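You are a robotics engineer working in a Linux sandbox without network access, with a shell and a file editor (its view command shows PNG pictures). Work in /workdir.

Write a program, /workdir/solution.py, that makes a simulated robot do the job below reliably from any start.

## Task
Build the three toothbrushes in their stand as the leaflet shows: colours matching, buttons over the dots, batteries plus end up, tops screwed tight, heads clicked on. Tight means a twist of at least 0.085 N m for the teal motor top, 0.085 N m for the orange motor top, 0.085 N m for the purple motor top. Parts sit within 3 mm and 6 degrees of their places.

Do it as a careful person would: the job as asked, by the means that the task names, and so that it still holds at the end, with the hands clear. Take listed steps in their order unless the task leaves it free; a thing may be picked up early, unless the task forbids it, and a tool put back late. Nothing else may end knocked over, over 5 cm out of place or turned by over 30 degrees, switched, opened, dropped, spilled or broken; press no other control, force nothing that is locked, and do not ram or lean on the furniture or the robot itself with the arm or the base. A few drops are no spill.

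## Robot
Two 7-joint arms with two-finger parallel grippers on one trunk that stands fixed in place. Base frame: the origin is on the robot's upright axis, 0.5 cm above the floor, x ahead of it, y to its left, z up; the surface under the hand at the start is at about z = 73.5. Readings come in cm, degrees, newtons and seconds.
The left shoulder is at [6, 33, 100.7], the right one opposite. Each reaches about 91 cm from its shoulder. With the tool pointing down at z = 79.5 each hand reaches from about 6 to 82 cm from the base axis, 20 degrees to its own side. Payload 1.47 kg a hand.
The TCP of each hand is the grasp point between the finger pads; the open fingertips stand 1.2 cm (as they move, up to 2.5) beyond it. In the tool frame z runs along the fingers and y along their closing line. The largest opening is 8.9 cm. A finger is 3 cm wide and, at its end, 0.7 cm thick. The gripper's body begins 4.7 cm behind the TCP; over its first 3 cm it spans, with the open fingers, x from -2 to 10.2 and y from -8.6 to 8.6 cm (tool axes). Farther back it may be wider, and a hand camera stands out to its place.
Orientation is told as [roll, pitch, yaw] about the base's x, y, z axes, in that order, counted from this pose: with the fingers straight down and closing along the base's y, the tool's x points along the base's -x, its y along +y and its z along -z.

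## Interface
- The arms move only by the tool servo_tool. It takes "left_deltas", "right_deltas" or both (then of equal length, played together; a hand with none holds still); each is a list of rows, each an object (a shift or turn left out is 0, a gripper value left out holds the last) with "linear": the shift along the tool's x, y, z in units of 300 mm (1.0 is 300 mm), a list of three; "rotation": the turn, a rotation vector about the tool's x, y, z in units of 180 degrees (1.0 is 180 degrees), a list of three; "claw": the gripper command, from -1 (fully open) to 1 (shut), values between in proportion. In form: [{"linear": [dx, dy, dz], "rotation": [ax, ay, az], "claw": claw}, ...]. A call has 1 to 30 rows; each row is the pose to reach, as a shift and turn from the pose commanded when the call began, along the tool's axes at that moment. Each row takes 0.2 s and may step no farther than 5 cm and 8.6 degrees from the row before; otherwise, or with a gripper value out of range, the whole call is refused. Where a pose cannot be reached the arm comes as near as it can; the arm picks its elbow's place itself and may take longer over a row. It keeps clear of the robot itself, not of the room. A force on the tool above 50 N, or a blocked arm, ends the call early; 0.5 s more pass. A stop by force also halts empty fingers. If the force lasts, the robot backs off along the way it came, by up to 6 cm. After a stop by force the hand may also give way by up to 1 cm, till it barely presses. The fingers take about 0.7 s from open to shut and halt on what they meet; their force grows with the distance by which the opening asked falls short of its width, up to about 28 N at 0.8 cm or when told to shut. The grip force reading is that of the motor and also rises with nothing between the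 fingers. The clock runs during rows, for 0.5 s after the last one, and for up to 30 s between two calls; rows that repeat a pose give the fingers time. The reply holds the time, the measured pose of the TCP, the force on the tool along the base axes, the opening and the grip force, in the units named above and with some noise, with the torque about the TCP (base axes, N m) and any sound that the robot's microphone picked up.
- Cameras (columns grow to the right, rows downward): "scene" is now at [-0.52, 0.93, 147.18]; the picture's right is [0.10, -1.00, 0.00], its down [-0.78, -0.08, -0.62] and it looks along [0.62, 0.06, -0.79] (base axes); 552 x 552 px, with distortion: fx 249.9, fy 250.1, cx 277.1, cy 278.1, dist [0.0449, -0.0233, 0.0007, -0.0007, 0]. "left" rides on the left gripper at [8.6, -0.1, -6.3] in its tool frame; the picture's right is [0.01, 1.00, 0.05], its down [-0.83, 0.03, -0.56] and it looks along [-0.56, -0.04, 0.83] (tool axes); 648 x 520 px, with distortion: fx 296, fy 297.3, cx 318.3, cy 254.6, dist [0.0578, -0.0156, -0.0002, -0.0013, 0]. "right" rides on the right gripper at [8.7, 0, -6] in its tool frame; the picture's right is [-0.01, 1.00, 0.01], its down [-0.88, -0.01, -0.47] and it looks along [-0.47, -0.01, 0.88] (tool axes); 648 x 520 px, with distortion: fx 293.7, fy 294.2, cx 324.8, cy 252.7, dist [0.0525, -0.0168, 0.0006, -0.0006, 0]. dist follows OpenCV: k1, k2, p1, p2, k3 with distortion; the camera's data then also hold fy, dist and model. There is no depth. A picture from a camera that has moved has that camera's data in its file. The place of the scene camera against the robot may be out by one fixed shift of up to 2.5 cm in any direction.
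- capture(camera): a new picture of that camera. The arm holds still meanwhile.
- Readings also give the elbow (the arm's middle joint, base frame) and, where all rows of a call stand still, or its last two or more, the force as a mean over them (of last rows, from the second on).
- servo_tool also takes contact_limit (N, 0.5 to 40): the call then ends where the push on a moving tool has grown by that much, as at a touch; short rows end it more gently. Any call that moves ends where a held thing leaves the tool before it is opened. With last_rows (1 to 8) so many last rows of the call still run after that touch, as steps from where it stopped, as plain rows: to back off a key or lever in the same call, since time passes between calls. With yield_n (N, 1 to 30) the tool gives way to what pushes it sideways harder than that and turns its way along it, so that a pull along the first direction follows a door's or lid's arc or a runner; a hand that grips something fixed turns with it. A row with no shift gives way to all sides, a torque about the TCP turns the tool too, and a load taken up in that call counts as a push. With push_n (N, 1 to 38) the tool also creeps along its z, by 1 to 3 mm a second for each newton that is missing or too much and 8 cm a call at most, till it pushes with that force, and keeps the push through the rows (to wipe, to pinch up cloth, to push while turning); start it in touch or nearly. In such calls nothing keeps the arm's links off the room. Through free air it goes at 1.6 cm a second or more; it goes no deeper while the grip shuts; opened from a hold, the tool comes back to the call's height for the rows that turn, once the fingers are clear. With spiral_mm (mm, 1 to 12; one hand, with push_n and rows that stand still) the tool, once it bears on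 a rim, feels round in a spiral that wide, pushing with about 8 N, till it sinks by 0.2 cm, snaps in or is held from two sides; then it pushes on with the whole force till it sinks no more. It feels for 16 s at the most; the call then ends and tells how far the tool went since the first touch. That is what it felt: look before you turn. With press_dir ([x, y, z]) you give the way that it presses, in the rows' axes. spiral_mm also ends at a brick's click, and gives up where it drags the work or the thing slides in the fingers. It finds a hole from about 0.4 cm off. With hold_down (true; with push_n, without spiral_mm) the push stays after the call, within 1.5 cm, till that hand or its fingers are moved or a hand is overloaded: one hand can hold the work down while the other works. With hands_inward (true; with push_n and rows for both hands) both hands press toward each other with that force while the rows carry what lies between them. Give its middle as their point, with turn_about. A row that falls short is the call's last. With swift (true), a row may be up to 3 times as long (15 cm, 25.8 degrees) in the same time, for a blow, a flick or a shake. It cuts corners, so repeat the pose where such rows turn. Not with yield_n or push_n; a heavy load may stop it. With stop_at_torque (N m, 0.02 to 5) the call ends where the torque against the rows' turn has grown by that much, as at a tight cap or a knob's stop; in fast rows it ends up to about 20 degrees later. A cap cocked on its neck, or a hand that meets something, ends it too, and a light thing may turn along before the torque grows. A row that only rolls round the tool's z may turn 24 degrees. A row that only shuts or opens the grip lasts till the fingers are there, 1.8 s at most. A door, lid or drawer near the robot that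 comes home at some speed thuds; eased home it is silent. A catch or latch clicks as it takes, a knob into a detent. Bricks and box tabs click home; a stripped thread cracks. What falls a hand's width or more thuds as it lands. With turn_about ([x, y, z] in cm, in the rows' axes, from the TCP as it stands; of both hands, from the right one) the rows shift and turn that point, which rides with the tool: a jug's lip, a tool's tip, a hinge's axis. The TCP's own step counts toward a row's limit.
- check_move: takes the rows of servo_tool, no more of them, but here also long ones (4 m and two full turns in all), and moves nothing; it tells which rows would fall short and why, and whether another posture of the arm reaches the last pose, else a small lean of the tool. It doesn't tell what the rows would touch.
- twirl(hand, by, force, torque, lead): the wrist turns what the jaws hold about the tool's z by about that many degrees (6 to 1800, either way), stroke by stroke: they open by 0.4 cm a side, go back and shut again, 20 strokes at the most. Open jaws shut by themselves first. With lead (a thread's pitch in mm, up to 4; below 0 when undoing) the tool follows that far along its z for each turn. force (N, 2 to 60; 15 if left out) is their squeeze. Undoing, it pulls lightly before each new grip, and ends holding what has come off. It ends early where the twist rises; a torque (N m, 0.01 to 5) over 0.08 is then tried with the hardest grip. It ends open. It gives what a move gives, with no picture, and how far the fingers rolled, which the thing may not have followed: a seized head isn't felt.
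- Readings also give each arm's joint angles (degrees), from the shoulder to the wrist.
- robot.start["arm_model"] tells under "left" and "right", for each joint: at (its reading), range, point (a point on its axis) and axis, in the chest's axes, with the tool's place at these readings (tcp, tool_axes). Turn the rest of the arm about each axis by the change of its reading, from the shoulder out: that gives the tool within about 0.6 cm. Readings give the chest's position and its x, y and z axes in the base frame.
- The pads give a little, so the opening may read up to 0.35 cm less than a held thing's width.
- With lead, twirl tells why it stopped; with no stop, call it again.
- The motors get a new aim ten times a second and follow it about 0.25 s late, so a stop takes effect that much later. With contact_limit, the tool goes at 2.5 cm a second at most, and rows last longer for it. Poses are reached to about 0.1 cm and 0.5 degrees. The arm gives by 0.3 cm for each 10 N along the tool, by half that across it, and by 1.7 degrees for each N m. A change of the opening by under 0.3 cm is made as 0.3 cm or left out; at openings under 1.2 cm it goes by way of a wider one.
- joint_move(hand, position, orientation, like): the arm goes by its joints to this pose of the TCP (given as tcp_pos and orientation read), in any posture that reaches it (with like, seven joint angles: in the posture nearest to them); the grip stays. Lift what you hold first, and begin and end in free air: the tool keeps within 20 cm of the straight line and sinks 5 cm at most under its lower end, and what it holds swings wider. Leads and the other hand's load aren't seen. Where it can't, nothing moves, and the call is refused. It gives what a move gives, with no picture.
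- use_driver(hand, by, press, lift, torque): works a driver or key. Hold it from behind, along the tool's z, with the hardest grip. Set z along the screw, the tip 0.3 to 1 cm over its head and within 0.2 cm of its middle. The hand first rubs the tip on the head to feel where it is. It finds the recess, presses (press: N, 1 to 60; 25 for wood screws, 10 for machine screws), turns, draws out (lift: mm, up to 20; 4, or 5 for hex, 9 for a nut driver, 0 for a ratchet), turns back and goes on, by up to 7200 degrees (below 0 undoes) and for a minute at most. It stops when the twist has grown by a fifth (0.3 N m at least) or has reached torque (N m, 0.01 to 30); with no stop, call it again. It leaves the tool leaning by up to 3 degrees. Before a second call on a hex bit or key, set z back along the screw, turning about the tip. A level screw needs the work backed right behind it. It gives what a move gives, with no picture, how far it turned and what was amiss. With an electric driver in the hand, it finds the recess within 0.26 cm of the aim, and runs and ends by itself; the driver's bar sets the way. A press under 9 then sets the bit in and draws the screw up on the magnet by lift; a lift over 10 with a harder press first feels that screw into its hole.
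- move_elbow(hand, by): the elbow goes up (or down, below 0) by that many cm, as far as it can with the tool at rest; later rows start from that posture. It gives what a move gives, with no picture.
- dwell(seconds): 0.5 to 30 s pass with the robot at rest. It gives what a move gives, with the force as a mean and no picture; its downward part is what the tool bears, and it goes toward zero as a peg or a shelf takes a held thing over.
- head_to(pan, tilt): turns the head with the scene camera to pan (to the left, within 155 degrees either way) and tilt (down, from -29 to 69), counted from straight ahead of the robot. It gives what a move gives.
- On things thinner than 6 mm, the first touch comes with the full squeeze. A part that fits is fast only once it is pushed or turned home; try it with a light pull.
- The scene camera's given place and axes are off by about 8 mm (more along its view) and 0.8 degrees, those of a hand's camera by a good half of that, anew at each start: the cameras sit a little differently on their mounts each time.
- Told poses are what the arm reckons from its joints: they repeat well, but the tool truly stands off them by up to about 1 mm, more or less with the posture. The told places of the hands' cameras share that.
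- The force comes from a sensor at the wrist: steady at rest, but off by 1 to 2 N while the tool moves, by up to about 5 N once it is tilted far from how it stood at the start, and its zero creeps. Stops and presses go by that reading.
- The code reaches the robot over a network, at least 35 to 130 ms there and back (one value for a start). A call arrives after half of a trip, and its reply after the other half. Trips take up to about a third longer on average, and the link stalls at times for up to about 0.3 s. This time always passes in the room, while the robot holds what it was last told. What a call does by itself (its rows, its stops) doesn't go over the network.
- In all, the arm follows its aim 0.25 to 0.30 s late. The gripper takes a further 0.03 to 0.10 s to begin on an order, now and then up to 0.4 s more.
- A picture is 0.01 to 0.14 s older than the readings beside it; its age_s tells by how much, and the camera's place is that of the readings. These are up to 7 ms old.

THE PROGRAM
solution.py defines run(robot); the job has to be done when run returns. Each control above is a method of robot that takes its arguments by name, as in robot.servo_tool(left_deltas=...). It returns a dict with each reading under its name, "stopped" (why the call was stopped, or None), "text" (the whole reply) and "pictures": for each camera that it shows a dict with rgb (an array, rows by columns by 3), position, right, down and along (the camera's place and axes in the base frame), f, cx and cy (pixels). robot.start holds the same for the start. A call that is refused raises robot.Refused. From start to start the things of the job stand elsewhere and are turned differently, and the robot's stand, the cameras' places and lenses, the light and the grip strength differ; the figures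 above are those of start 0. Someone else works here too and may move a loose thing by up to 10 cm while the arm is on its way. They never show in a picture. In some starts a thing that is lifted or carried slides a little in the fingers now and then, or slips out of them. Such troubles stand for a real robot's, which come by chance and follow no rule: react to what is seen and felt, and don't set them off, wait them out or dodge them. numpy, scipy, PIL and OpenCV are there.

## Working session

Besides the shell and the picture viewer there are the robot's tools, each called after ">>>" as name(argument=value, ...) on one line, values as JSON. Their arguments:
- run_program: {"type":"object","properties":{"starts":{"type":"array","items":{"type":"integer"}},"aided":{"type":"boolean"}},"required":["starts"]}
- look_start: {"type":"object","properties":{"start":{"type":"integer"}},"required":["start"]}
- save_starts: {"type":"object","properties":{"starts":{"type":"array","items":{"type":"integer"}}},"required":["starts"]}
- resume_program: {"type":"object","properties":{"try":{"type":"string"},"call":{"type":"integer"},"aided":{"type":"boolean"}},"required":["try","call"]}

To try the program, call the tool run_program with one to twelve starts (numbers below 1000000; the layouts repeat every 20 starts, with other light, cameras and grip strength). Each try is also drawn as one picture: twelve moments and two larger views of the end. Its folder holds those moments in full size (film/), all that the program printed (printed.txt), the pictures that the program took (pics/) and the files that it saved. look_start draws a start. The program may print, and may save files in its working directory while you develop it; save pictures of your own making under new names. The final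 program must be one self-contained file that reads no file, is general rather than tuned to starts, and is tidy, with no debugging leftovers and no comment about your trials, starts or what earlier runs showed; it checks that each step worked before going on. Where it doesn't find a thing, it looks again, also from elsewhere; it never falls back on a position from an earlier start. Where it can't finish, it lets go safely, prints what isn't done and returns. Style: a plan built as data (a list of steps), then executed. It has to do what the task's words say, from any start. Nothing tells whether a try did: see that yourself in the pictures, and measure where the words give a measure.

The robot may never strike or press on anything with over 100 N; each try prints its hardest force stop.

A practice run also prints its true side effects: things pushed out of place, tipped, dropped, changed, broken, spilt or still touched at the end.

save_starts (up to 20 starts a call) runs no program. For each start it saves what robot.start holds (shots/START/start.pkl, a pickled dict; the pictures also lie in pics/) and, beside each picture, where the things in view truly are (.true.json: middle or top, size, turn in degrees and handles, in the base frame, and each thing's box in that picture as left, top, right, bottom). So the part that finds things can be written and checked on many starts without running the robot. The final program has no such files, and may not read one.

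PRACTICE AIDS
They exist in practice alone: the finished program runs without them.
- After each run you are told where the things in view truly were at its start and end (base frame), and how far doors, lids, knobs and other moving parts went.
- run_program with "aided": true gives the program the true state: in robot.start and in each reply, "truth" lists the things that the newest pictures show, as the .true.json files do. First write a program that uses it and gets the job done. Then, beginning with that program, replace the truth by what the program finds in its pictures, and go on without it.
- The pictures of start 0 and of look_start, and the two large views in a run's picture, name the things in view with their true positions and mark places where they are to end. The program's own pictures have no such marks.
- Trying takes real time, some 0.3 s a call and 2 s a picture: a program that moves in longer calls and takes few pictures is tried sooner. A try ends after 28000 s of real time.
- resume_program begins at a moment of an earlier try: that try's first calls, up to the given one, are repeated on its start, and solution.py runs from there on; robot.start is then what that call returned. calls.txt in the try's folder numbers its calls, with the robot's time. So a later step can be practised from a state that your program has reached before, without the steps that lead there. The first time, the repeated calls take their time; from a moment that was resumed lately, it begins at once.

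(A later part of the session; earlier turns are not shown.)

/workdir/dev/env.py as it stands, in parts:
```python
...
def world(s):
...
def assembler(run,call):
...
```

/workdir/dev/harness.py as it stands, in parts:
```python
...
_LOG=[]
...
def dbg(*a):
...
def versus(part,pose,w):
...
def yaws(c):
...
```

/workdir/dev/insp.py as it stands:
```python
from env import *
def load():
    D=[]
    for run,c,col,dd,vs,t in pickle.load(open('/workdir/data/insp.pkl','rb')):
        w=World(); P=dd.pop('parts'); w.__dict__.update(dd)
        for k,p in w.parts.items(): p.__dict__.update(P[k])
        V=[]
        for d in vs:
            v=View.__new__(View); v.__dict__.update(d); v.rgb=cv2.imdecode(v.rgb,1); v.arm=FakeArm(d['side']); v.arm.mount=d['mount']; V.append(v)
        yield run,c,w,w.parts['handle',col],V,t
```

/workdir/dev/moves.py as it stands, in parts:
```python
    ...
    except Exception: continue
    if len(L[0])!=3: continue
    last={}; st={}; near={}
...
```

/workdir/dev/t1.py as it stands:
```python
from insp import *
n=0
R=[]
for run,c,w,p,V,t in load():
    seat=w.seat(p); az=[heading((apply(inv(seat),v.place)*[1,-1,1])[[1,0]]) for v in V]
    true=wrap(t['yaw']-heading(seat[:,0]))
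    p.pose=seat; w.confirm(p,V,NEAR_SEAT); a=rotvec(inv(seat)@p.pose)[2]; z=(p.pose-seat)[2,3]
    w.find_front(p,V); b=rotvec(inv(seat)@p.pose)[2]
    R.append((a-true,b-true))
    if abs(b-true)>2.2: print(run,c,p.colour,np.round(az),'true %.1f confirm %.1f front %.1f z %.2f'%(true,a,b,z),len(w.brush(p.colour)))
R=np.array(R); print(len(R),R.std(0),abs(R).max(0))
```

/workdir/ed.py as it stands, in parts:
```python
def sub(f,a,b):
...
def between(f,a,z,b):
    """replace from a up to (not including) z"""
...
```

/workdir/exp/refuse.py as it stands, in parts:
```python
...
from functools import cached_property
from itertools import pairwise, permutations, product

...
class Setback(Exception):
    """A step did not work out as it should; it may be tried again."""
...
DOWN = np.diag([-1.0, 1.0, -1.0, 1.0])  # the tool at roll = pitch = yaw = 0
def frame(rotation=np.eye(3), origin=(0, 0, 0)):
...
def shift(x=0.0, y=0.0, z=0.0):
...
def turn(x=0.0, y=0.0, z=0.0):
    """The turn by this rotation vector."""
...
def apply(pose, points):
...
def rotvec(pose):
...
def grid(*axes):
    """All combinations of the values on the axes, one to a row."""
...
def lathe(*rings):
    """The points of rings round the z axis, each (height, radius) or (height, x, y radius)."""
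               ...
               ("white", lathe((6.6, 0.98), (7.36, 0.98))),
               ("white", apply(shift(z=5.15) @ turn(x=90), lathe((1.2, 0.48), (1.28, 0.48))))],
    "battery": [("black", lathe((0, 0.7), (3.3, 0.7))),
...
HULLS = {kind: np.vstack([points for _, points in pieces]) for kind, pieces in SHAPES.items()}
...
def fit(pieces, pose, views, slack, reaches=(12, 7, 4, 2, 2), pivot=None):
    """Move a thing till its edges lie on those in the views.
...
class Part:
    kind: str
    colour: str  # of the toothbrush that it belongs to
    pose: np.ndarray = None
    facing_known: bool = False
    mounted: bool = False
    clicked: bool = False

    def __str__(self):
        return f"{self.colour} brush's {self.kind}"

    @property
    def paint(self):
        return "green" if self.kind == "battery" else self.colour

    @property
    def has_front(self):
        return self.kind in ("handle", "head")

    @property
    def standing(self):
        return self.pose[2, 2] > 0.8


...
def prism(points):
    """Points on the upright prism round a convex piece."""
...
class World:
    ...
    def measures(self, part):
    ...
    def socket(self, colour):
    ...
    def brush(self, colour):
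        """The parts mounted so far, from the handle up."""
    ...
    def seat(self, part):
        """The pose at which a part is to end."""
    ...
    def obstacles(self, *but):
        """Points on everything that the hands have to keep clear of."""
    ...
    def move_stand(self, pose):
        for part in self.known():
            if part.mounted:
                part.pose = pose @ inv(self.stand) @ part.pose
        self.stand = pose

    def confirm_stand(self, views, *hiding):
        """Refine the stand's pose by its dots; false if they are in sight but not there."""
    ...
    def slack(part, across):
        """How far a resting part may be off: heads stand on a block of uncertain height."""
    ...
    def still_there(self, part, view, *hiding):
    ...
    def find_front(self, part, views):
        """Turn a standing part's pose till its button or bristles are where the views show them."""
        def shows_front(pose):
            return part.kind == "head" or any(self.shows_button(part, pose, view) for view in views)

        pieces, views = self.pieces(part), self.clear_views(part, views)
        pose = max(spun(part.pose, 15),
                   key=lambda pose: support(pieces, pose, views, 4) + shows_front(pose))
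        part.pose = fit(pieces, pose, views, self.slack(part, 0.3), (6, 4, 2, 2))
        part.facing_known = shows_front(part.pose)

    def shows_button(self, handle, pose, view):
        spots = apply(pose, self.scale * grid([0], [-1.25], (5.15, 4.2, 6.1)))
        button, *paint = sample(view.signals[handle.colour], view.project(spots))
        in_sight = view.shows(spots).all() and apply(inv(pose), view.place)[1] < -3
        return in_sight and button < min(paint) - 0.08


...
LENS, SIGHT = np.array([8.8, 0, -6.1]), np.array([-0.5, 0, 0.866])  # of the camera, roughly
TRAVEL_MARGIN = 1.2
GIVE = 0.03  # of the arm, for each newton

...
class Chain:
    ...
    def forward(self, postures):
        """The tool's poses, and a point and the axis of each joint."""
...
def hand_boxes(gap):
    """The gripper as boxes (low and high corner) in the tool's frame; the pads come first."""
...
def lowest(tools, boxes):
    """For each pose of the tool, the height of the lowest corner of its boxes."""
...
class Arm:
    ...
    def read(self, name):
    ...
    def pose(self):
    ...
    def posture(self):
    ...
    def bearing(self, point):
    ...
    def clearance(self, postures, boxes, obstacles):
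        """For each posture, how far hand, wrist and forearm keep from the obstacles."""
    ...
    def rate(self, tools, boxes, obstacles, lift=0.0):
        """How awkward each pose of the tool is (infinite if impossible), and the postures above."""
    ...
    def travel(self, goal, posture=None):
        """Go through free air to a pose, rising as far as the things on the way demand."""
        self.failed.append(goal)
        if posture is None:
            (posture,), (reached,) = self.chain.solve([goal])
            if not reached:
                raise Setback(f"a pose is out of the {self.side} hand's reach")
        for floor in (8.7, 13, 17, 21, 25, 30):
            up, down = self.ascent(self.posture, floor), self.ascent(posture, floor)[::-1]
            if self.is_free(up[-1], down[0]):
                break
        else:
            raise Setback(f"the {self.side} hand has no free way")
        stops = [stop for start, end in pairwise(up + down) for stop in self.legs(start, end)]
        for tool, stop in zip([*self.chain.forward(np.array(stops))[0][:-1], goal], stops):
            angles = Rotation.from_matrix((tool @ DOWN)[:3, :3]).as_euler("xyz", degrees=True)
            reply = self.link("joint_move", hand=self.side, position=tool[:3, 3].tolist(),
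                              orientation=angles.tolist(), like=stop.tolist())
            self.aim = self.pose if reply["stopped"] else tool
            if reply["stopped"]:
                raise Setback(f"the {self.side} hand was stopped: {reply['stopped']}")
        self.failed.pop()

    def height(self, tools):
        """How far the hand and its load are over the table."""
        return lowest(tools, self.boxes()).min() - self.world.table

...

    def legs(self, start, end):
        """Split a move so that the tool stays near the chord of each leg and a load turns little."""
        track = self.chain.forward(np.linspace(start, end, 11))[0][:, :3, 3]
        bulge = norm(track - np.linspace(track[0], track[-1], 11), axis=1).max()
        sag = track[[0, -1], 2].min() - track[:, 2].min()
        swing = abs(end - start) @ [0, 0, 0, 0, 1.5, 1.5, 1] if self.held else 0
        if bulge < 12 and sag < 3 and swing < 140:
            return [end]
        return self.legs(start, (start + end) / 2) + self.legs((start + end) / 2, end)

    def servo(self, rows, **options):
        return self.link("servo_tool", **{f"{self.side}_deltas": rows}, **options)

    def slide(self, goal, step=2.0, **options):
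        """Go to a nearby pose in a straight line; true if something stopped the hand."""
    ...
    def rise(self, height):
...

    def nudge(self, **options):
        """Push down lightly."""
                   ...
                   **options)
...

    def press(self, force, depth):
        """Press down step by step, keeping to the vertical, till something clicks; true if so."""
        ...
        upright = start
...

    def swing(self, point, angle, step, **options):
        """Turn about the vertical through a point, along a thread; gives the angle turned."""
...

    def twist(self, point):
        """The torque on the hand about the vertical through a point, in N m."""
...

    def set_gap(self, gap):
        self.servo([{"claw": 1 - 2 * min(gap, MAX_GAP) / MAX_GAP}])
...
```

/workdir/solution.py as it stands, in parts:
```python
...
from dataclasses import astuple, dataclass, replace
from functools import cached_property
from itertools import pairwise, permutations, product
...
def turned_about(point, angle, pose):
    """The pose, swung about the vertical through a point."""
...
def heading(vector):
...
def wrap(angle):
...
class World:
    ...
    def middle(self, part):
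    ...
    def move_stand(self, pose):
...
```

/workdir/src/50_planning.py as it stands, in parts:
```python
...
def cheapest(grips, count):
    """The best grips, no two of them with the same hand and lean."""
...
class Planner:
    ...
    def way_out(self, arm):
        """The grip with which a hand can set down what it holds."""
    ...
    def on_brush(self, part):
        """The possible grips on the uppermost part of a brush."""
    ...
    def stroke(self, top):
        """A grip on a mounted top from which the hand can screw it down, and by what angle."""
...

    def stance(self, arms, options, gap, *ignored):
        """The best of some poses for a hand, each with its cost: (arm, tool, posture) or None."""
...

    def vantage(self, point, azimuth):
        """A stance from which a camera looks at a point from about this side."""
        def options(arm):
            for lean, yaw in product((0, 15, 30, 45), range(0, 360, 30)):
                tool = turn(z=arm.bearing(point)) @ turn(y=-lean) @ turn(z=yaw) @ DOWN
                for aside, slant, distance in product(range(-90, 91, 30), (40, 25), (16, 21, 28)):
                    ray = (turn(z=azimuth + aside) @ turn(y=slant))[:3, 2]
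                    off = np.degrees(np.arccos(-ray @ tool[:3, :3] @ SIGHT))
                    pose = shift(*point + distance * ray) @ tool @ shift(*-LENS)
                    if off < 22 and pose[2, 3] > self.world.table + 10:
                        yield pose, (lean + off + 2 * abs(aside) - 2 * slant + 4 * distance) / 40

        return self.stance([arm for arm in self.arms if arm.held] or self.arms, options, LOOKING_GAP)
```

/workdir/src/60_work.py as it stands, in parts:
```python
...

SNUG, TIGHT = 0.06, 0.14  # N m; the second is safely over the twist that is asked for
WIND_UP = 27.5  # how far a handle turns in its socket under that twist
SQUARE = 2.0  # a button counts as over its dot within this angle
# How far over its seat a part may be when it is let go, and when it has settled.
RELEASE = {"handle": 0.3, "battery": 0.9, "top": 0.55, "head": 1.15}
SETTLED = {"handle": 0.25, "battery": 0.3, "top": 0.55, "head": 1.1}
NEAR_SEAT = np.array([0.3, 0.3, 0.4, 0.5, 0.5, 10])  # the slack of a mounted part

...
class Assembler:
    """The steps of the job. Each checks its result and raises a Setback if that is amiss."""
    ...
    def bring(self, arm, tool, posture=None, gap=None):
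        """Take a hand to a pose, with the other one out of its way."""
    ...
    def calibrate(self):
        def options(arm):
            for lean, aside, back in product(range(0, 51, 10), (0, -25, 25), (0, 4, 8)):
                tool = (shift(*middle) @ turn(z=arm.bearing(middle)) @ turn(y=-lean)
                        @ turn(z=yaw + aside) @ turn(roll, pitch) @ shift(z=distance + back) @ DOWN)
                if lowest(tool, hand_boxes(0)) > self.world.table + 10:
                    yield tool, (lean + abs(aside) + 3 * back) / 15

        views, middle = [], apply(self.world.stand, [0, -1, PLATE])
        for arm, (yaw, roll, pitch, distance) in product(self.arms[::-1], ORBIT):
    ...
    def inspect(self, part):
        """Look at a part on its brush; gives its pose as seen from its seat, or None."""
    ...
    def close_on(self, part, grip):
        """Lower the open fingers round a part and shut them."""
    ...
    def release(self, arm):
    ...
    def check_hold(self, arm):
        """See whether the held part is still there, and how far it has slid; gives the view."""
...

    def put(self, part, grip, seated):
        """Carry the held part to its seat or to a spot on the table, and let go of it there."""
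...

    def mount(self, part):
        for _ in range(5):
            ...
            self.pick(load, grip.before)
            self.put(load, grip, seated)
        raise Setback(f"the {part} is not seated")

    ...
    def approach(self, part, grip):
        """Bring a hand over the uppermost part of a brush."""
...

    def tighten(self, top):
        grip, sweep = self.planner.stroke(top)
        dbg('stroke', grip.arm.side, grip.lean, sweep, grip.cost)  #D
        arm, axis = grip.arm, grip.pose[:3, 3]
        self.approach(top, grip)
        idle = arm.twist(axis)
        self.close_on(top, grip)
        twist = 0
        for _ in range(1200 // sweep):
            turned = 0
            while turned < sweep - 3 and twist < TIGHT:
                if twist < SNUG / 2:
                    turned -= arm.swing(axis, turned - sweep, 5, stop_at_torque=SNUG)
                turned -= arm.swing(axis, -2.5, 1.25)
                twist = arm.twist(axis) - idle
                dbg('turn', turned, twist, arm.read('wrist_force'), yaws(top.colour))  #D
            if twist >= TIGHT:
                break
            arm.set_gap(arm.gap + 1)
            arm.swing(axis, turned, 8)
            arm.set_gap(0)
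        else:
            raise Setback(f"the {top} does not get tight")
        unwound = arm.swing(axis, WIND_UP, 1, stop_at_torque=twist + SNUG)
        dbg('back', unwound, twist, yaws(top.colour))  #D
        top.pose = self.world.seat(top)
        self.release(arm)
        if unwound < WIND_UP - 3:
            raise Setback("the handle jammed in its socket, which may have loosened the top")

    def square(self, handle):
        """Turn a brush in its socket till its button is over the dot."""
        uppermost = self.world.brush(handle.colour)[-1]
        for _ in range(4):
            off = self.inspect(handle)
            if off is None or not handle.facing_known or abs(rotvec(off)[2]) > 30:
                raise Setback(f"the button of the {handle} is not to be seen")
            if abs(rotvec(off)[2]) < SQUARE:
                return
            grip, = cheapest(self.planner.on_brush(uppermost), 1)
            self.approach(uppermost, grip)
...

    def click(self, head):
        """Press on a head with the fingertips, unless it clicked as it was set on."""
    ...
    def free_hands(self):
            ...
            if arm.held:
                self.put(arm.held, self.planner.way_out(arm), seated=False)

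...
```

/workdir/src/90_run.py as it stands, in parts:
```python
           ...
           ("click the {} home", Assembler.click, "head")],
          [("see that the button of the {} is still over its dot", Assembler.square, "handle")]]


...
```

```bash
cd /workdir && sed -i 's/    if len(L\[0\])!=3: continue/    if not L or len(L[0])!=3: continue/' dev/moves.py; ./py moves.py '0[12]?'; ./dg 023_start4 70 210 170
```

```text
/017_start7 toothbrush stand (array([57.9,  1.8, 76.1]), 45) -> [52.2 -4.9 76.1] 46 55
020_start10 toothbrush stand (array([ 45.5, -10.2,  75.9]), 144) -> [ 44.5 -10.   75.9] 145 228
022_start19 toothbrush stand (array([71.8, -5.1, 75.1]), 223) -> [71.4 -4.9 75.1] 224 376
/023_start4 teal toothbrush handle (array([ 63.3, -16.3,  78.7]), 81) -> [ 58.9 -17.2  76. ] 82 127
/023_start5 purple toothbrush handle (array([36.4, 24.1, 76.9]), 83) -> [36.  24.2 76.9] 84 135
/023_start5 purple toothbrush handle (array([36. , 24.2, 76.9]), 84) -> [36.7 24.1 76.9] 85 135
/023_start5 purple toothbrush handle (array([36.7, 24.1, 76.9]), 85) -> [36.4 24.2 76.8] 86 137
[78 91s] calibrated True [6, 6] 12 1.07 ERR[ 0.1   0.04 -0.  ] yaw 0.2 scale 1.065
[78 91s] == find the parts cpu 5
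[78 91s] == stand the teal handle in its socket cpu 30
[92 143s] confirm teal handle 3 0.02 moved [-0.35 -0.52  0.  ] [0.   0.   1.73] ERR[4.1  0.14 2.64] yaw -125.4 tilt 0.0/90
[101 160s] confirm teal handle 3 0.50 moved [ 0.18 -0.05  0.03] [0.   0.   0.36] ERR[-1.38  0.01  0.02] yaw -90.9 tilt 90.0/90
[110 178s] confirm teal handle 3 0.79 moved [0.   0.03 0.01] [0.   0.   0.44] ERR[ 0.12 -0.14  0.03] yaw 90.5 tilt 90.0/90
[110 178s] route teal handle [(8.5, 'right', 85, False, array([49.93, 15.69]))]
[115 189s] there teal handle False 0.92 ERR[ 0.12 -0.14  0.03] yaw 90.5 tilt 90.0/90
[117 194s] gap teal handle 2.63 2.61 27.90 [0.1, -0.2, 0.4]
[119 195s] gripped ERR[ 0.07 -0.16  0.02] yaw -179.5 tilt 90.0/90
[125 201s] hold teal handle [0.76 0.76 0.  ] [0. 0. 0.] 0.00 before ERR[ 0.13 -0.1   0.05] yaw -179.5 tilt 90.0/90 after ERR[ 0.13 -0.1   0.05] yaw -179.5 tilt 90.0/90
[127 208s] lowered teal handle [0.   0.06 0.01] [-0.1, -0.2, 1.0] ERR[ 0.1  -0.04  0.04] yaw -179.5 tilt 90.0/90
[140 231s] confirm teal handle 3 0.80 moved [ 0.02 -0.    0.03] [ 0.    0.   -0.68] ERR[ 0.13 -0.06  0.06] yaw 89.8 tilt 90.0/90
[140 231s] route teal handle [(2.2, 'right', 65, False, array([46., 16.]))]
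[145 241s] there teal handle False 0.90 ERR[ 0.13 -0.06  0.06] yaw 89.8 tilt 90.0/90
[147 245s] gap teal handle 2.63 2.61 27.70 [-0.1, 0.0, 0.6]
[149 246s] gripped ERR[ 0.1  -0.07  0.06] yaw -65.9 tilt 90.2/90
[158 258s] hold teal handle [0.62 0.63 1.38] [0. 0. 0.] 0.00 before ERR[ 0.1  -0.19  0.  ] yaw 98.9 tilt 0.2/0 after ERR[ 0.1  -0.19  0.  ] yaw 98.9 tilt 0.2/0
[160 265s] lowered teal handle [-0.   -0.01  0.05] [0.0, 0.8, 1.7] ERR[ 0.1  -0.11  0.09] yaw 99.0 tilt 0.3/0
[177 291s] confirm teal handle 3 0.79 moved [0.07 0.05 0.06] [ 0.    0.   12.19] ERR[ 0.17 -0.05  0.08] yaw 111.2 tilt 0.0/0
[177 291s] front teal handle True ERR[ 0.17 -0.05  0.1 ] yaw 0.6 tilt 0.0/0
[177 291s] route teal handle [(0.5, 'right', 0, True, array([ 48.63, -12.39]))]
[181 298s] there teal handle False 0.94 ERR[ 0.17 -0.05  0.1 ] yaw 0.6 tilt 0.0/0
[183 303s] gap teal handle 2.63 2.61 27.90 [0.2, 0.0, 0.6]
[185 304s] gripped ERR[ 0.2  -0.07  0.13] yaw 0.6 tilt 0.1/0
[192 314s] hold teal handle [0.72 0.73 0.56] [0. 0. 0.] 0.00 before ERR[ 0.11 -0.06  0.09] yaw 0.3 tilt 0.1/0 after ERR[ 0.11 -0.06  0.09] yaw 0.3 tilt 0.1/0
[194 321s] lowered teal handle [0.06 0.   0.1 ] [-0.2, 0.6, 0.6] ERR[ 0.13 -0.03  0.13] yaw 0.3 tilt 0.1/0
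[203 334s] confirm teal handle 2 0.85 moved [0.03 0.02 0.04] [0.14 0.12 0.01] ERR[ 0.07 -0.03  0.06] yaw 0.2 tilt 0.2/0
[203 334s] front teal handle True ERR[ 0.07 -0.03  0.07] yaw 0.3 tilt 0.2/0
[203 334s] inspect teal handle [ 0.02 -0.03  0.04] [ 0.09 -0.16  0.17]
[203 334s] == stand the orange handle in its socket cpu 63
```

```bash
cd /workdir && ./py - <<'E'
from env import *
for run,a,b,nm in(('023_start4',78,92,'teal'),('023_start5',78,90,'purple')):
    A,w,L=assembler(run,a)
    st={}
    for e in L[:a]: st.update(e[2])
    for i in range(a,b):
        n,k,r=L[i]
        h=k.get('hand') or k.get('camera') or ''
        tr=[(t['centre'],t.get('tilt'),t['yaw']) for t in r.get('truth') or [] if t['name']==nm+' toothbrush handle']
        s=''
        if n=='joint_move':
            arm=A.arms[h=='right']; path=np.linspace(st[h+'_joint angles'],r[h+'_joint angles'],40)
            ob=apply(w.parts['handle',nm].pose,prism(w.scale*HULLS['handle']))
            s=(r[h+'_tcp_pos'],r[h+'_orientation'],r[h+'_joint angles'],np.round(k['like']),round(arm.clearance(path,hand_boxes(st[h+'_finger_gap']),ob).min(),1))
        st.update(r)
        print(i,n,h,r.get('t'),s,tr,r.get('heard'))
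E
```

```text
78 capture left None  [([63.2, -16.4, 78.6], 0, 119.0)] None
79 joint_move left 121.2 ([33.98, 48.97, 101.72], [0.2, -0.1, -150.0], [-29.7, -30.6, -0.1, 136.9, 0.2, 73.7, 0.1], array([-30., -31.,  -0., 137.,   0.,  74.,   0.]), np.float64(5.0)) [([63.2, -16.4, 78.6], 0, 119.0)] None
80 joint_move right 124.0 ([63.72, -15.21, 90.15], [0.0, 0.1, -104.0], [16.6, 29.0, 0.7, 88.5, -0.3, 62.4, -58.7], array([ 17.,  29.,  -0.,  88.,  -0.,  62., -59.]), np.float64(5.0)) [([63.2, -16.4, 78.6], 0, 119.0)] None
81 joint_move right 124.9 ([63.76, -15.17, 85.04], [0.1, 0.2, -104.0], [16.4, 32.4, 0.9, 92.0, -0.5, 55.5, -58.6], array([ 17.,  33.,  -0.,  92.,  -0.,  55., -59.]), np.float64(0.0)) [([63.3, -16.3, 78.7], 1, 119.0)] None
82 servo_tool  127.1  [([58.9, -17.2, 76.0], 90, 85.0)] None
83 dwell  128.1  [([58.9, -17.2, 76.0], 90, 85.0)] None
84 capture right None  [([58.9, -17.2, 76.0], 90, 85.0)] None
85 joint_move right 132.5 ([63.33, -21.12, 87.01], [7.7, -12.9, -14.9], [9.2, 19.1, 2.4, 114.1, 1.0, 31.9, -155.5], array([  11.,   19.,    0.,  114.,    2.,   32., -156.]), np.float64(1.1)) [([58.9, -17.2, 76.0], 90, 85.0)] None
86 dwell  133.5  [([58.9, -17.2, 76.0], 90, 85.0)] None
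87 capture right None  [([58.9, -17.2, 76.0], 90, 85.0)] None
88 joint_move right 135.5 ([63.27, -21.05, 90.55], [7.7, -12.9, -14.9], [8.9, 15.9, 2.7, 112.2, 0.9, 37.0, -155.1], array([   9.,   16.,    2.,  112.,    1.,   37., -155.]), np.float64(2.5)) [([58.9, -17.2, 76.0], 90, 85.0)] None
89 joint_move right 140.5 ([64.43, -17.5, 89.73], [0.0, 0.0, 136.0], [16.3, 29.4, -1.9, 88.6, 1.1, 62.0, 58.2], array([15., 29., -0., 89., -0., 62., 59.]), np.float64(5.0)) [([58.9, -17.2, 76.0], 90, 85.0)] None
90 joint_move right 141.6 ([64.43, -17.54, 84.79], [0.0, 0.0, 136.0], [16.3, 32.7, -1.8, 91.8, 1.3, 55.5, 58.0], array([15., 33., -0., 92., -0., 55., 59.]), np.float64(1.6)) [([58.9, -17.2, 76.0], 90, 85.0)] None
91 dwell  142.7  [([58.9, -17.2, 76.0], 90, 85.0)] NoneTraceback (most recent call last):
  File "<stdin>", line 13, in <module>
  File "/workdir/src/10_geometry.py", line 35, in apply
    return np.asarray(points, float) @ pose[:3, :3].T + pose[:3, 3]
                                       ~~~~^^^^^^^^
TypeError: 'NoneType' object is not subscriptable
```

```bash
cd /workdir && ./dg 023_start5 0 100 150; ./py - <<'E'
from env import *
for run,a,b,nm in(('023_start5',78,92,'purple'),):
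    A,w,L=assembler(run,95)
    st={}
    for e in L[:a]: st.update(e[2])
    for i in range(a,b):
        n,k,r=L[i]
        h=k.get('hand') or k.get('camera') or ''
        tr=[(t['centre'],t.get('tilt'),t['yaw']) for t in r.get('truth') or [] if t['name']==nm+' toothbrush handle']
        s=''
        if n=='joint_move':
            arm=A.arms[h=='right']; path=np.linspace(st[h+'_joint angles'],r[h+'_joint angles'],40)
            ob=apply(w.parts['handle',nm].pose,prism(w.scale*HULLS['handle']))
            s=(r[h+'_tcp_pos'],r[h+'_orientation'],r[h+'_finger_gap'],round(arm.clearance(path,hand_boxes(st[h+'_finger_gap']),ob).min(),1))
        st.update(r)
        print(i,n,h,r.get('t'),s,tr,r.get('heard'))
E
```

```text
[0 0s] == survey the table cpu 1
[40 46s] == calibrate the cameras on the stand cpu 2
[80 101s] calibrated True [4, 6] 12 1.03 ERR[ 0.08  0.07 -0.01] yaw 0.1 scale 1.035
[80 101s] == find the parts cpu 4
[80 101s] == stand the purple handle in its socket cpu 28
[92 149s] confirm purple handle 3 0.63 moved [-0.04 -0.02  0.01] [ 0.    0.   -4.03] ERR[-0.02  0.03  0.09] yaw -0.9 tilt 0.0/0
[92 149s] front purple handle True ERR[-0.03  0.03  0.09] yaw -1.6 tilt 0.0/0
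[92 149s] route purple handle [(0.3, 'left', 0, True, array([ 39.29, -17.68]))]
[96 156s] there purple handle False 0.86 ERR[-0.03  0.03  0.09] yaw -1.6 tilt 0.0/0
[98 161s] gap purple handle 2.56 2.53 27.60 [-0.5, -0.3, -0.1]
[100 162s] gripped ERR[-0.02  0.05  0.06] yaw -1.6 tilt 0.1/0
78 joint_move left 100.2 ([35.21, -9.1, 92.72], [0.1, -11.9, -113.7], 0.0, np.float64(5.0)) [([36.3, 24.2, 76.8], 0, -38.0)] None
79 dwell  101.3  [([36.3, 24.2, 76.8], 0, -38.0)] None
80 capture left None  [([36.3, 24.2, 76.8], 0, -38.0)] None
81 joint_move left 130.1 ([37.39, 25.27, 88.44], [-0.1, 0.0, -136.0], 0.0, np.float64(5.0)) [([36.3, 24.2, 76.8], 0, -38.0)] None
82 joint_move left 132.0 ([37.4, 25.28, 83.08], [-0.1, 0.0, -136.0], 0.0, np.float64(0.0)) [([36.3, 24.2, 76.9], 1, -38.0)] None
83 servo_tool  133.5  [([36.4, 24.1, 76.9], 1, -36.0)] None
84 dwell  134.6  [([36.0, 24.2, 76.9], 5, -38.0)] None
85 capture left None  [([36.7, 24.1, 76.9], 5, -38.0)] None
86 joint_move left 137.1 ([37.33, 25.26, 83.82], [0.1, 0.1, -136.0], 5.96, np.float64(1.7)) [([36.4, 24.2, 76.8], 1, -37.0)] None
87 joint_move left 142.2 ([38.36, 28.27, 85.29], [-0.2, 0.0, 13.8], 5.96, np.float64(1.4)) [([36.3, 24.2, 76.8], 0, -37.0)] None
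88 dwell  143.3  [([36.3, 24.2, 76.8], 0, -37.0)] None
89 capture left None  [([36.3, 24.2, 76.8], 0, -37.0)] None
90 joint_move left 147.8 ([37.43, 19.68, 86.85], [-0.2, 0.0, 104.0], 5.96, np.float64(2.5)) [([36.3, 24.2, 76.8], 0, -37.0)] None
91 dwell  148.9  [([36.3, 24.2, 76.8], 0, -37.0)] None
```

```bash
cd /workdir && cat ed.py; python3 - <<'E'
from ed import *
sub('20','apply(shift(z=5.15) @ turn(x=90), lathe((1.2, 0.48), (1.28, 0.48)))','apply(shift(z=5.25) @ turn(x=90), lathe((1.15, 0.48), (1.32, 0.48)))')
sub('35','self.slack(part, 0.3), (6, 4, 2, 2))','self.slack(part, 0.3), (6, 6, 4, 4, 3))')
sub('35','grid([0], [-1.25], (5.15, 4.2, 6.1))','grid([0], [-1.27], (5.25, 4.2, 6.2))')
sub('35','''    clicked: bool = False
''','''    screwed: float = 0.0  # the angle by which it was turned on its thread
    clicked: bool = False
''')
between('40','        for tool, stop in zip([*self.chain','    def height(','''        for stop in stops[:-1]:
            self.hop(stop)
        self.hop(posture, goal)
        self.failed.pop()

    def hop(self, posture, tool=None, splits=4):
        """Move by the joints; where the robot finds no way, in two halves."""
        if tool is None:
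            (tool,) = self.chain.forward(posture[None])[0]
        angles = Rotation.from_matrix((tool @ DOWN)[:3, :3]).as_euler("xyz", degrees=True)
        try:
            reply = self.link("joint_move", hand=self.side, position=tool[:3, 3].tolist(),
                              orientation=angles.tolist(), like=posture.tolist())
        except Setback:
            if not splits:
                raise
            self.hop((self.posture + posture) / 2, None, splits - 1)
            self.hop(posture, tool, splits - 1)
            return
        self.aim = self.pose if reply["stopped"] else tool
        if reply["stopped"]:
            raise Setback(f"the arm {reply['stopped']}")

''')
between('40','    def legs(','    def servo(','''    def legs(self, start, end):
        """Split a move so that the tool stays near the chord of each leg."""
        track = self.chain.forward(np.linspace(start, end, 11))[0][:, :3, 3]
        bulge = norm(track - np.linspace(track[0], track[-1], 11), axis=1).max()
        sag = track[[0, -1], 2].min() - track[:, 2].min()
        if bulge < 12 and sag < 3:
            return [end]
        return self.legs(start, (start + end) / 2) + self.legs((start + end) / 2, end)

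''')
between('40','    def nudge(','    def press(','''    def nudge(self):
        """Push down lightly."""
        self.servo([{"linear": [0, 0, 0]}] * 8, push_n=10, press_dir=(-self.aim[2, :3]).tolist())
        self.aim = self.pose

''')
between('40','    def twist(','    def set_gap(','''    def twist(self, foot):
        """The torque about the vertical, in N m, of a gripped thing that stands at this point.

        It is taken about the line from there to the sensor, on which stray forces have no lever.
        """
        self.link("dwell", seconds=0.5)
        lever, line = (self.pose[:3, 3] - foot) / 100, apply(self.pose, SENSOR) - foot
        return (self.read("ft_torque") + np.cross(lever, self.read("wrist_force"))) @ line / line[2]

''')
sub('40','''TRAVEL_MARGIN = 1.2
''','''SENSOR = (0, 0, -16)  # where the force is measured
HEADROOM = 8.8  # over the table, clear of all loose parts
TRAVEL_MARGIN = 1.2
''')
sub('40','for floor in (8.7, 13,','for floor in (HEADROOM, 13,')
between('50','    def stance(','    def vantage(','''    def stance(self, arms, options, gap):
        """The best of some poses for a hand, each with its cost: (arm, tool, posture) or None."""
        best, fingers = (np.inf, None), np.vstack([hand_boxes(gap * part) for part in (0, 0.5, 1)])
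        for arm in arms:
            tools, extras = zip(*options(arm))
            boxes = arm.boxes() if arm.held else fingers
            costs, postures = arm.rate(tools, boxes, self.world.obstacles())
            costs += np.array(extras) + 0.7 * arm.parked
            costs[lowest(tools, boxes) < self.world.table + HEADROOM] = np.inf
            if costs.min() < best[0]:
                best = (costs.min(), (arm, tools[costs.argmin()], postures[costs.argmin()]))
        return best[1]

''')
E
grep -n "stance(" src/*.py
```

```text
def sub(f,a,b):
    p='/workdir/src/'+[x for x in __import__('os').listdir('/workdir/src') if x.startswith(f)][0] if f[0].isdigit() else f
    s=open(p).read(); assert s.count(a)==1,(s.count(a),a); open(p,'w').write(s.replace(a,b))
def between(f,a,z,b):
    """replace from a up to (not including) z"""
    p='/workdir/src/'+[x for x in __import__('os').listdir('/workdir/src') if x.startswith(f)][0]
    s=open(p).read(); assert s.count(a)==1,(s.count(a),a); i=s.index(a); j=s.index(z,i+1) if z else len(s); open(p,'w').write(s[:i]+b+s[j:])
src/40_arm.py:167:    def distance(self, point):
src/50_planning.py:119:        def distance(other):
src/50_planning.py:185:    def stance(self, arms, options, gap):
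src/50_planning.py:210:        return self.stance([arm for arm in self.arms if arm.held] or self.arms, options, LOOKING_GAP)
src/60_work.py:85:            stance = self.planner.stance([arm], options, 0)
src/60_work.py:124:            nearest = min(self.arms, key=lambda arm: arm.distance(middle))
```

```bash
cd /workdir && python3 - <<'E'
from ed import *
between('50','    def stance(','    def vantage(','''    def stance(self, arms, options, gap, headroom):
        """The best of some poses for a hand, each with its cost: (arm, tool, posture) or None."""
        best, fingers = (np.inf, None), np.vstack([hand_boxes(gap), hand_boxes(0)[:6]])
        for arm in arms:
            boxes = arm.boxes() if arm.held else fingers
            tools, extras = zip(*((tool, extra) for tool, extra in options(arm)
                                  if lowest(tool, boxes) > self.world.table + headroom))
            costs, postures = arm.rate(tools, boxes, self.world.obstacles())
            costs += np.array(extras) + 0.7 * arm.parked
            if costs.min() < best[0]:
                best = (costs.min(), (arm, tools[costs.argmin()], postures[costs.argmin()]))
        return best[1]

''')
between('50','    def vantage(',None,'''    def vantage(self, point, azimuth):
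        """A stance from which a camera looks at a point from about this side."""
        def options(arm):
            for lean, yaw in product((0, 15, 30, 45), range(0, 360, 30)):
                tool = turn(z=arm.bearing(point)) @ turn(y=-lean) @ turn(z=yaw) @ DOWN
                for aside, slant in product(range(-90, 91, 30), (40, 25)):
                    ray = (turn(z=azimuth + aside) @ turn(y=slant))[:3, 2]
                    off = np.degrees(np.arccos(-ray @ tool[:3, :3] @ SIGHT))
                    for distance in (17, 20, 24, 29) * int(off < 22):
                        yield (shift(*point + distance * ray) @ tool @ shift(*-LENS),
                               (lean + off + 2 * abs(aside) - 2 * slant + 4 * distance) / 40)

        arms = [arm for arm in self.arms if arm.held] or self.arms
        return self.stance(arms, options, LOOKING_GAP, HEADROOM)
''')
between('60','                tool = (shift(*middle) @ turn(z=arm.bearing(middle))','        views, middle = []','''                tool = (shift(*middle) @ turn(z=arm.bearing(middle)) @ turn(y=-lean)
                        @ turn(z=yaw + aside) @ turn(roll, pitch) @ shift(z=distance + back) @ DOWN)
                yield tool, (lean + abs(aside) + 3 * back) / 15

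''')
sub('60','self.planner.stance([arm], options, 0)','self.planner.stance([arm], options, gap=0, headroom=10)')
sub('60','''SNUG, TIGHT = 0.06, 0.14  # N m; the second is safely over the twist that is asked for
WIND_UP = 27.5  # how far a handle turns in its socket under that twist
SQUARE = 2.0  # a button counts as over its dot within this angle
''','''SNUG, TIGHT = 0.06, 0.15  # N m; the second is safely over the twist that is asked for
WIND_UP = 27.5  # how far a handle turns in its socket under that twist
THREAD = (240, 1200)  # a top has to get tight between these angles
''')
sub('60','''NEAR_SEAT =''','''PROBES = [np.eye(4), *(shift(*turn(z=angle)[:3, 0] * 0.2) for angle in (0, 180, 60, 240, 120, 300))]
NEAR_SEAT =''')
between('60','    def put(','    def mount(','''    def lower(self, arm, goal, mouth, depth):
        """Lower the held part till it bears on something; gives the tool's pose for its goal."""
        tool = goal @ inv(arm.hold)
        arm.slide(shift(z=mouth + 0.7) @ tool, step=0.5, contact_limit=6)
        arm.slide(shift(z=depth) @ tool, step=0.15, contact_limit=4)
        dbg('lowered', arm.held, (arm.pose - tool)[:3, 3], arm.read('wrist_force'), versus(arm.held, arm.pose @ arm.hold, self.world))  #D
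        return tool

    def set_down(self, part, grip):
        """Carry the held part to a spot on the table and let go of it there."""
        arm = grip.arm
        self.bring(arm, grip.hover, grip.posture)
        self.check_hold(arm)
        if arm.over(self.lower(arm, grip.pose, 0.5, -0.6)) > 1.2:
            arm.failed.append(arm.pose)
            raise Setback(f"something lies where the {part} was to be set down")
        part.pose = grip.pose
        self.release(arm)

    def set_on(self, part, grip):
        """Carry the held part to its seat, feel for the way in, and let go of it there."""
        world, arm, carrier = self.world, grip.arm, self.world.carrier(part)
        self.bring(arm, grip.hover, grip.posture)
        view, clicks = self.check_hold(arm), arm.link.clicks
        load = apply(arm.pose @ arm.hold, world.scale * HULLS[part.kind])
        if not (world.still_there(carrier, view, load) if carrier
                else world.confirm_stand([view], load)):
            raise Setback(f"the seat of the {part} has moved")
        goal, allowed = frame(grip.pose[:3, :3], world.seat(part)[:3, 3]), RELEASE[part.kind]
        for probe in PROBES:
            tool = self.lower(arm, probe @ goal, world.measures(part).sunk, allowed - 0.5)
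            if arm.over(tool) > allowed and arm.still_holds:
                arm.nudge()
                dbg('NUDGE', part, (arm.pose - tool)[:3, 3], arm.read('wrist_force'))  #D
            if arm.over(tool) <= allowed and arm.still_holds:
                break
            arm.rise(0.7)
            self.check_hold(arm)
        else:
            arm.failed.append(tool)
            raise Setback(f"the {part} did not go down to its seat")
        part.pose, part.mounted = goal, True
        if part.kind == "head":
            arm.press(36, depth=arm.over(tool) + 0.5)
            part.clicked = arm.link.clicks > clicks
            dbg('pressed', part, part.clicked, (arm.pose - tool)[:3, 3], arm.read('wrist_force'), versus(part, goal, world), yaws(part.colour))  #D
        self.release(arm)

''')
sub('60','''            self.put(load, grip, seated)
''','''            (self.set_on if seated else self.set_down)(load, grip)
''')
sub('60','self.put(arm.held, self.planner.way_out(arm), seated=False)','self.set_down(arm.held, self.planner.way_out(arm))')
sub('40','''    def distance(self, point):''','''    def over(self, tool):
        """How much higher the hand is than this pose."""
        return self.pose[2, 3] - tool[2, 3]

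    def distance(self, point):''')
between('60','    def tighten(','    def click(','''    def tighten(self, top):
        """Screw a top down stroke by stroke, then turn the whole brush back to face the front."""
        grip, sweep = self.planner.stroke(top)
        dbg('stroke', grip.arm.side, grip.lean, sweep, grip.cost)  #D
        arm, foot = grip.arm, apply(self.world.socket(top.colour), [0, 0, 1])
        self.approach(top, grip)
        idle, twist, turned = arm.twist(foot), 0, 0
        self.close_on(top, grip)
        while twist < TIGHT:
            if top.screwed > THREAD[1]:
                raise Setback(f"the {top} does not get tight")
            if turned > sweep - 3:
                arm.set_gap(arm.gap + 1)
                turned -= arm.swing(foot, turned, 8)
                idle = arm.twist(foot)
                arm.set_gap(0)
            angle = arm.swing(foot, turned - sweep, 5, stop_at_torque=SNUG) if twist < 0.04 else 0
            angle += arm.swing(foot, -2.5 if twist < 0.1 else -1.5, 1.25)
            turned, top.screwed, twist = turned - angle, top.screwed - angle, arm.twist(foot) - idle
            dbg('turn', turned, twist, arm.read('wrist_force'), yaws(top.colour))  #D
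        cocked = top.screwed < THREAD[0]
        unwound = arm.swing(foot, max(WIND_UP, turned * cocked), 1, stop_at_torque=twist + SNUG)
        dbg('back', unwound, twist, top.screwed, yaws(top.colour))  #D
        top.pose = self.world.seat(top)
        self.release(arm)
        if cocked:
            top.screwed -= unwound
            raise Setback(f"the {top} binds too early")
        if unwound < WIND_UP - 3:
            raise Setback("the handle jammed in its socket, which may have loosened the top")

    def square(self, handle, tolerance=2.0):
        """Turn a brush in its socket till its button is over the dot, within about this angle."""
        uppermost = self.world.brush(handle.colour)[-1]
        for leeway in range(4):
            off = self.inspect(handle)
            if off is None or not handle.facing_known or abs(rotvec(off)[2]) > 30:
                raise Setback(f"the button of the {handle} is not to be seen")
            if abs(rotvec(off)[2]) < tolerance + leeway / 2:
                return
            grip, = cheapest(self.planner.on_brush(uppermost), 1)
            self.approach(uppermost, grip)
            self.close_on(uppermost, grip)
            grip.arm.swing(grip.pose[:3, 3], -rotvec(off)[2], 1, stop_at_torque=SNUG)
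            uppermost.pose = uppermost.pose @ turn(z=-rotvec(off)[2])
            dbg('squared', yaws(handle.colour))  #D
            self.release(grip.arm)
        raise Setback(f"the button of the {handle} is not over its dot")

''')
E
```

```text
(no output)
```

```bash
cd /workdir && python3 - <<'E'
from ed import *
between('60','        cocked = top.screwed','        if unwound < WIND_UP','''        if top.screwed < THREAD[0]:
            top.screwed -= arm.swing(foot, turned, 5)
            raise Setback(f"the {top} binds too early")
        unwound = arm.swing(foot, WIND_UP, 1, stop_at_torque=twist + SNUG)
        dbg('back', unwound, twist, top.screwed, yaws(top.colour))  #D
        top.pose = self.world.seat(top)
        self.release(arm)
''')
sub('90','''[("see that the button of the {} is still over its dot", Assembler.square, "handle")]]''','''[("see that the button of the {} is still over its dot",
            partial(Assembler.square, tolerance=4.5), "handle")]]''')
sub('00','import cached_property','import cached_property, partial')
E
cat >> dev/harness.py <<'E'
def _chaos():
    S={}
    def rng(a):
        if 'r' not in S:
            seed=int(abs(_LOG[0][2]['left_tcp_pos'][0])*100+_LOG[0][2]['pictures']['left']['f']*10); S['r']=np.random.default_rng(seed); S['on']=S['r'].random()<_CHAOS
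        return S['r']
    def jolt(a,part,p):
        r=rng(a); w=a.world
        if not S['on'] or r.random()>p: return
        d=turn(z=r.uniform(0,360))[:3,0]*r.uniform(2,10); ang=r.uniform(-15,15)
        if part is None: w.move_stand(shift(*d)@turned_about(w.stand[:3,3],ang,w.stand))
        elif part.pose is not None and not part.mounted: part.pose=shift(*d)@turned_about(part.pose[:3,3],ang,part.pose)
        else: return
        dbg('CHAOS',part or 'stand',d,ang)
    loc=Assembler.locate
    def locate(a,part):
        jolt(a,part,.1); ok=loc(a,part); jolt(a,part,.1); jolt(a,None,.12*(part.kind in('handle','battery'))); return ok
    Assembler.locate=locate
    ins=Assembler.inspect
    def inspect(a,part):
        jolt(a,None,.03); return ins(a,part)
    Assembler.inspect=inspect
E
cat > build.sh <<'E'
#!/bin/bash
# build.sh final | dev [run call steps]      CHAOS=share of starts whose beliefs are jolted
cd /workdir
if [ "$1" = final ]; then cat src/*.py | grep -v '#D$' > solution.py
else cat src/*.py dev/harness.py > solution.py
  if [ -n "$CHAOS" ]; then echo "_CHAOS=$CHAOS; _chaos()" >> solution.py; fi
  if [ -n "$2" ]; then python3 -c "
import pickle; print('_RESUME=%r; _STEPS=%s'%(pickle.load(open('runs/$2/ck.pkl','rb'))[$3].hex(),'${4:-99}'))" >> solution.py; fi
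fi
python3 -m py_compile solution.py && wc -l solution.py; rm -rf __pycache__
E
./py t1.py | tail -12; ./py - <<'E'
from env import *
import time
for run,call in(('023_start4',78),('023_start0',793),('023_start19',422)):
    A,w,L=assembler(run,call); t=time.time()
    for p in list(w.parts.values())[::2]:
        m=w.middle(p)
        az=heading(-w.stand[:,1])+np.array([-30,30]) if p.mounted else min(A.arms,key=lambda a:a.distance(m)).bearing(m)+np.array([120,240])
        o=[]
        for a in az:
            s=A.planner.vantage(m,a); ray=apply(s[1],LENS)-m
            o.append((s[0].side,round(norm(ray)),round(np.degrees(np.arccos(ray[2]/norm(ray)))),round(wrap(heading(ray)-a)),round(s[1][2,3]-w.table)))
        print(p,o)
    print(time.time()-t)
E
```

```text
023_start0 817 purple [-29.  32.] true 2.7 confirm 1.8 front 5.1 z -0.15 4
023_start0 835 purple [-29.  32.] true -5.3 confirm -6.1 front -7.8 z -0.15 4
023_start0 853 purple [-29.  32.] true 6.7 confirm 7.5 front 8.9 z -0.15 4
023_start0 884 purple [-29.  31.] true -4.3 confirm -5.1 front -7.3 z -0.13 4
023_start0 969 purple [-29.  32.] true -3.3 confirm -4.4 front -6.6 z -0.13 4
023_start0 1005 purple [-29.  32.] true -4.3 confirm -4.0 front -7.2 z -0.18 4
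023_start0 1070 purple [-29.  32.] true 2.7 confirm 2.4 front 5.6 z -0.15 4
023_start0 1088 purple [-29.  32.] true -5.3 confirm -6.6 front -8.0 z -0.15 4
023_start1 837 teal [-31.  29.] true 1.2 confirm -0.6 front -1.6 z -0.21 4
023_start11 435 purple [-29.  31.] true 0.4 confirm 2.5 front 2.9 z -0.08 3
023_start5 774 purple [-33.  28.] true -0.9 confirm 0.3 front 1.5 z -0.15 4
186 [0.87 1.08] [2.82 3.29]
teal brush's handle [('left', 17, 40, 0, 13), ('right', 20, 40, 0, 13)]
purple brush's handle [('left', 20, 40, 0, 13), ('left', 20, 40, 0, 13)]
orange brush's battery [('left', 20, 40, 0, 12), ('left', 20, 40, 0, 12)]
teal brush's top [('left', 20, 40, 0, 13), ('right', 24, 40, 0, 14)]
purple brush's top [('left', 17, 40, 0, 13), ('right', 24, 40, 0, 14)]
orange brush's head [('right', 17, 40, 0, 12), ('right', 20, 40, 0, 14)]
14.079821348190308
teal brush's handle [('right', 24, 40, 0, 17), ('right', 24, 40, 0, 17)]
purple brush's handle [('right', 24, 40, 0, 17), ('right', 24, 40, 0, 17)]
orange brush's battery [('right', 24, 40, 0, 20), ('right', 24, 40, 0, 20)]
teal brush's top [('right', 17, 40, 0, 17), ('right', 24, 40, 0, 23)]
purple brush's top [('right', 20, 40, 0, 20), ('right', 20, 40, 0, 22)]
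orange brush's head [('right', 17, 40, 0, 22), ('right', 17, 40, 0, 22)]
25.43119764328003
teal brush's handle [('right', 20, 40, 0, 14), ('right', 20, 40, 0, 14)]
purple brush's handle [('right', 20, 40, 0, 15), ('right', 24, 25, 0, 18)]
orange brush's battery [('right', 17, 40, 0, 15), ('right', 20, 40, 0, 16)]
teal brush's top [('right', 24, 40, 0, 13), ('right', 24, 40, 0, 13)]
purple brush's top [('right', 17, 40, 0, 18), ('right', 17, 25, 0, 19)]
orange brush's head [('right', 20, 40, 0, 14), ('right', 17, 40, 0, 12)]
14.119524955749512
```

```bash
cd /workdir && python3 - <<'E'
from ed import *
between('50','    def stance(','    def vantage(','''    def stance(self, arms, options, gap, headroom):
        """The best of some poses for a hand, each with its cost: (arm, tool, posture) or None."""
        least, best = np.inf, None
        for arm in arms:
            boxes = arm.boxes() if arm.held else np.vstack([hand_boxes(gap), hand_boxes(0)])
            choices = [(tool, extra + 0.7 * arm.parked) for tool, extra in options(arm)
                       if lowest(tool, boxes) > self.world.table + headroom]
            for batch in batched(sorted(choices, key=lambda choice: choice[1]), 20):
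                tools, extras = zip(*batch)
                if extras[0] < least:
                    costs, postures = arm.rate(tools, boxes, self.world.obstacles())
                    for cost, tool, posture in zip(costs + extras, tools, postures):
                        if cost < least:
                            least, best = cost, (arm, tool, posture)
        return best

''')
sub('00','import pairwise','import batched, pairwise')
sub('35','''        part.pose = fit(pieces, pose, views, self.slack(part, 0.3), (6, 6, 4, 4, 3))
''','''        for reaches in ((6, 6, 4), (4, 4, 3)):
            pose = fit(pieces, pose, views, self.slack(part, 0.3), reaches)
        part.pose = pose
''')
sub('35','''        part.pose = pose
        part.facing_known = shows_front(part.pose)''','''        part.pose, part.facing_known = pose, shows_front(pose)''')
E
./py t1.py | tail -12; ./py - <<'E'
from env import *
import time
for run,call in(('023_start4',78),('023_start0',793),):
    A,w,L=assembler(run,call); t=time.time()
    for p in list(w.parts.values())[::2]:
        m=w.middle(p)
        az=heading(-w.stand[:,1])+np.array([-30,30]) if p.mounted else min(A.arms,key=lambda a:a.distance(m)).bearing(m)+np.array([120,240])
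        o=[]
        for a in az:
            s=A.planner.vantage(m,a); ray=apply(s[1],LENS)-m
            o.append((s[0].side,round(norm(ray)),round(np.degrees(np.arccos(ray[2]/norm(ray)))),round(wrap(heading(ray)-a)),round(s[1][2,3]-w.table)))
        print(p,o)
    print(time.time()-t)
E
CHAOS=0.4 ./build.sh dev
```

```text
023_start0 799 purple [-29.  32.] true -0.3 confirm -0.9 front -3.1 z -0.18 4
023_start0 835 purple [-29.  32.] true -5.3 confirm -6.1 front -8.1 z -0.15 4
023_start0 884 purple [-29.  31.] true -4.3 confirm -5.1 front -7.1 z -0.13 4
023_start0 920 purple [-29.  32.] true -5.3 confirm -6.1 front -7.5 z -0.16 4
023_start0 969 purple [-29.  32.] true -3.3 confirm -4.4 front -5.7 z -0.13 4
023_start0 1005 purple [-29.  32.] true -4.3 confirm -4.0 front -6.9 z -0.18 4
023_start0 1088 purple [-29.  32.] true -5.3 confirm -6.6 front -7.9 z -0.15 4
023_start1 837 teal [-31.  29.] true 1.2 confirm -0.6 front -1.3 z -0.21 4
023_start1 871 teal [-31.  30.] true -1.8 confirm -3.2 front -4.2 z -0.24 4
023_start1 933 teal [-31.  29.] true 4.2 confirm 1.3 front 1.9 z -0.23 4
023_start11 435 purple [-29.  31.] true 0.4 confirm 2.5 front 2.8 z -0.08 3
186 [0.87 1.  ] [2.82 2.85]
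teal brush's handle [('left', 17, 40, 0, 13), ('right', 20, 40, 0, 13)]
purple brush's handle [('left', 20, 40, 0, 13), ('left', 20, 40, 0, 13)]
orange brush's battery [('left', 20, 40, 0, 12), ('left', 20, 40, 0, 12)]
teal brush's top [('left', 20, 40, 0, 13), ('right', 24, 40, 0, 14)]
purple brush's top [('left', 17, 40, 0, 13), ('right', 24, 40, 0, 14)]
orange brush's head [('right', 17, 40, 0, 12), ('right', 20, 40, 0, 14)]
1.8855233192443848
teal brush's handle [('right', 24, 40, 0, 17), ('right', 24, 40, 0, 17)]
purple brush's handle [('right', 24, 40, 0, 17), ('right', 24, 40, 0, 17)]
orange brush's battery [('right', 24, 40, 0, 20), ('right', 24, 40, 0, 20)]
teal brush's top [('right', 17, 40, 0, 17), ('right', 24, 40, 0, 23)]
purple brush's top [('right', 20, 40, 0, 20), ('right', 20, 40, 0, 22)]
orange brush's head [('right', 17, 40, 0, 22), ('right', 17, 40, 0, 22)]
2.733985662460327
1881 solution.py
```

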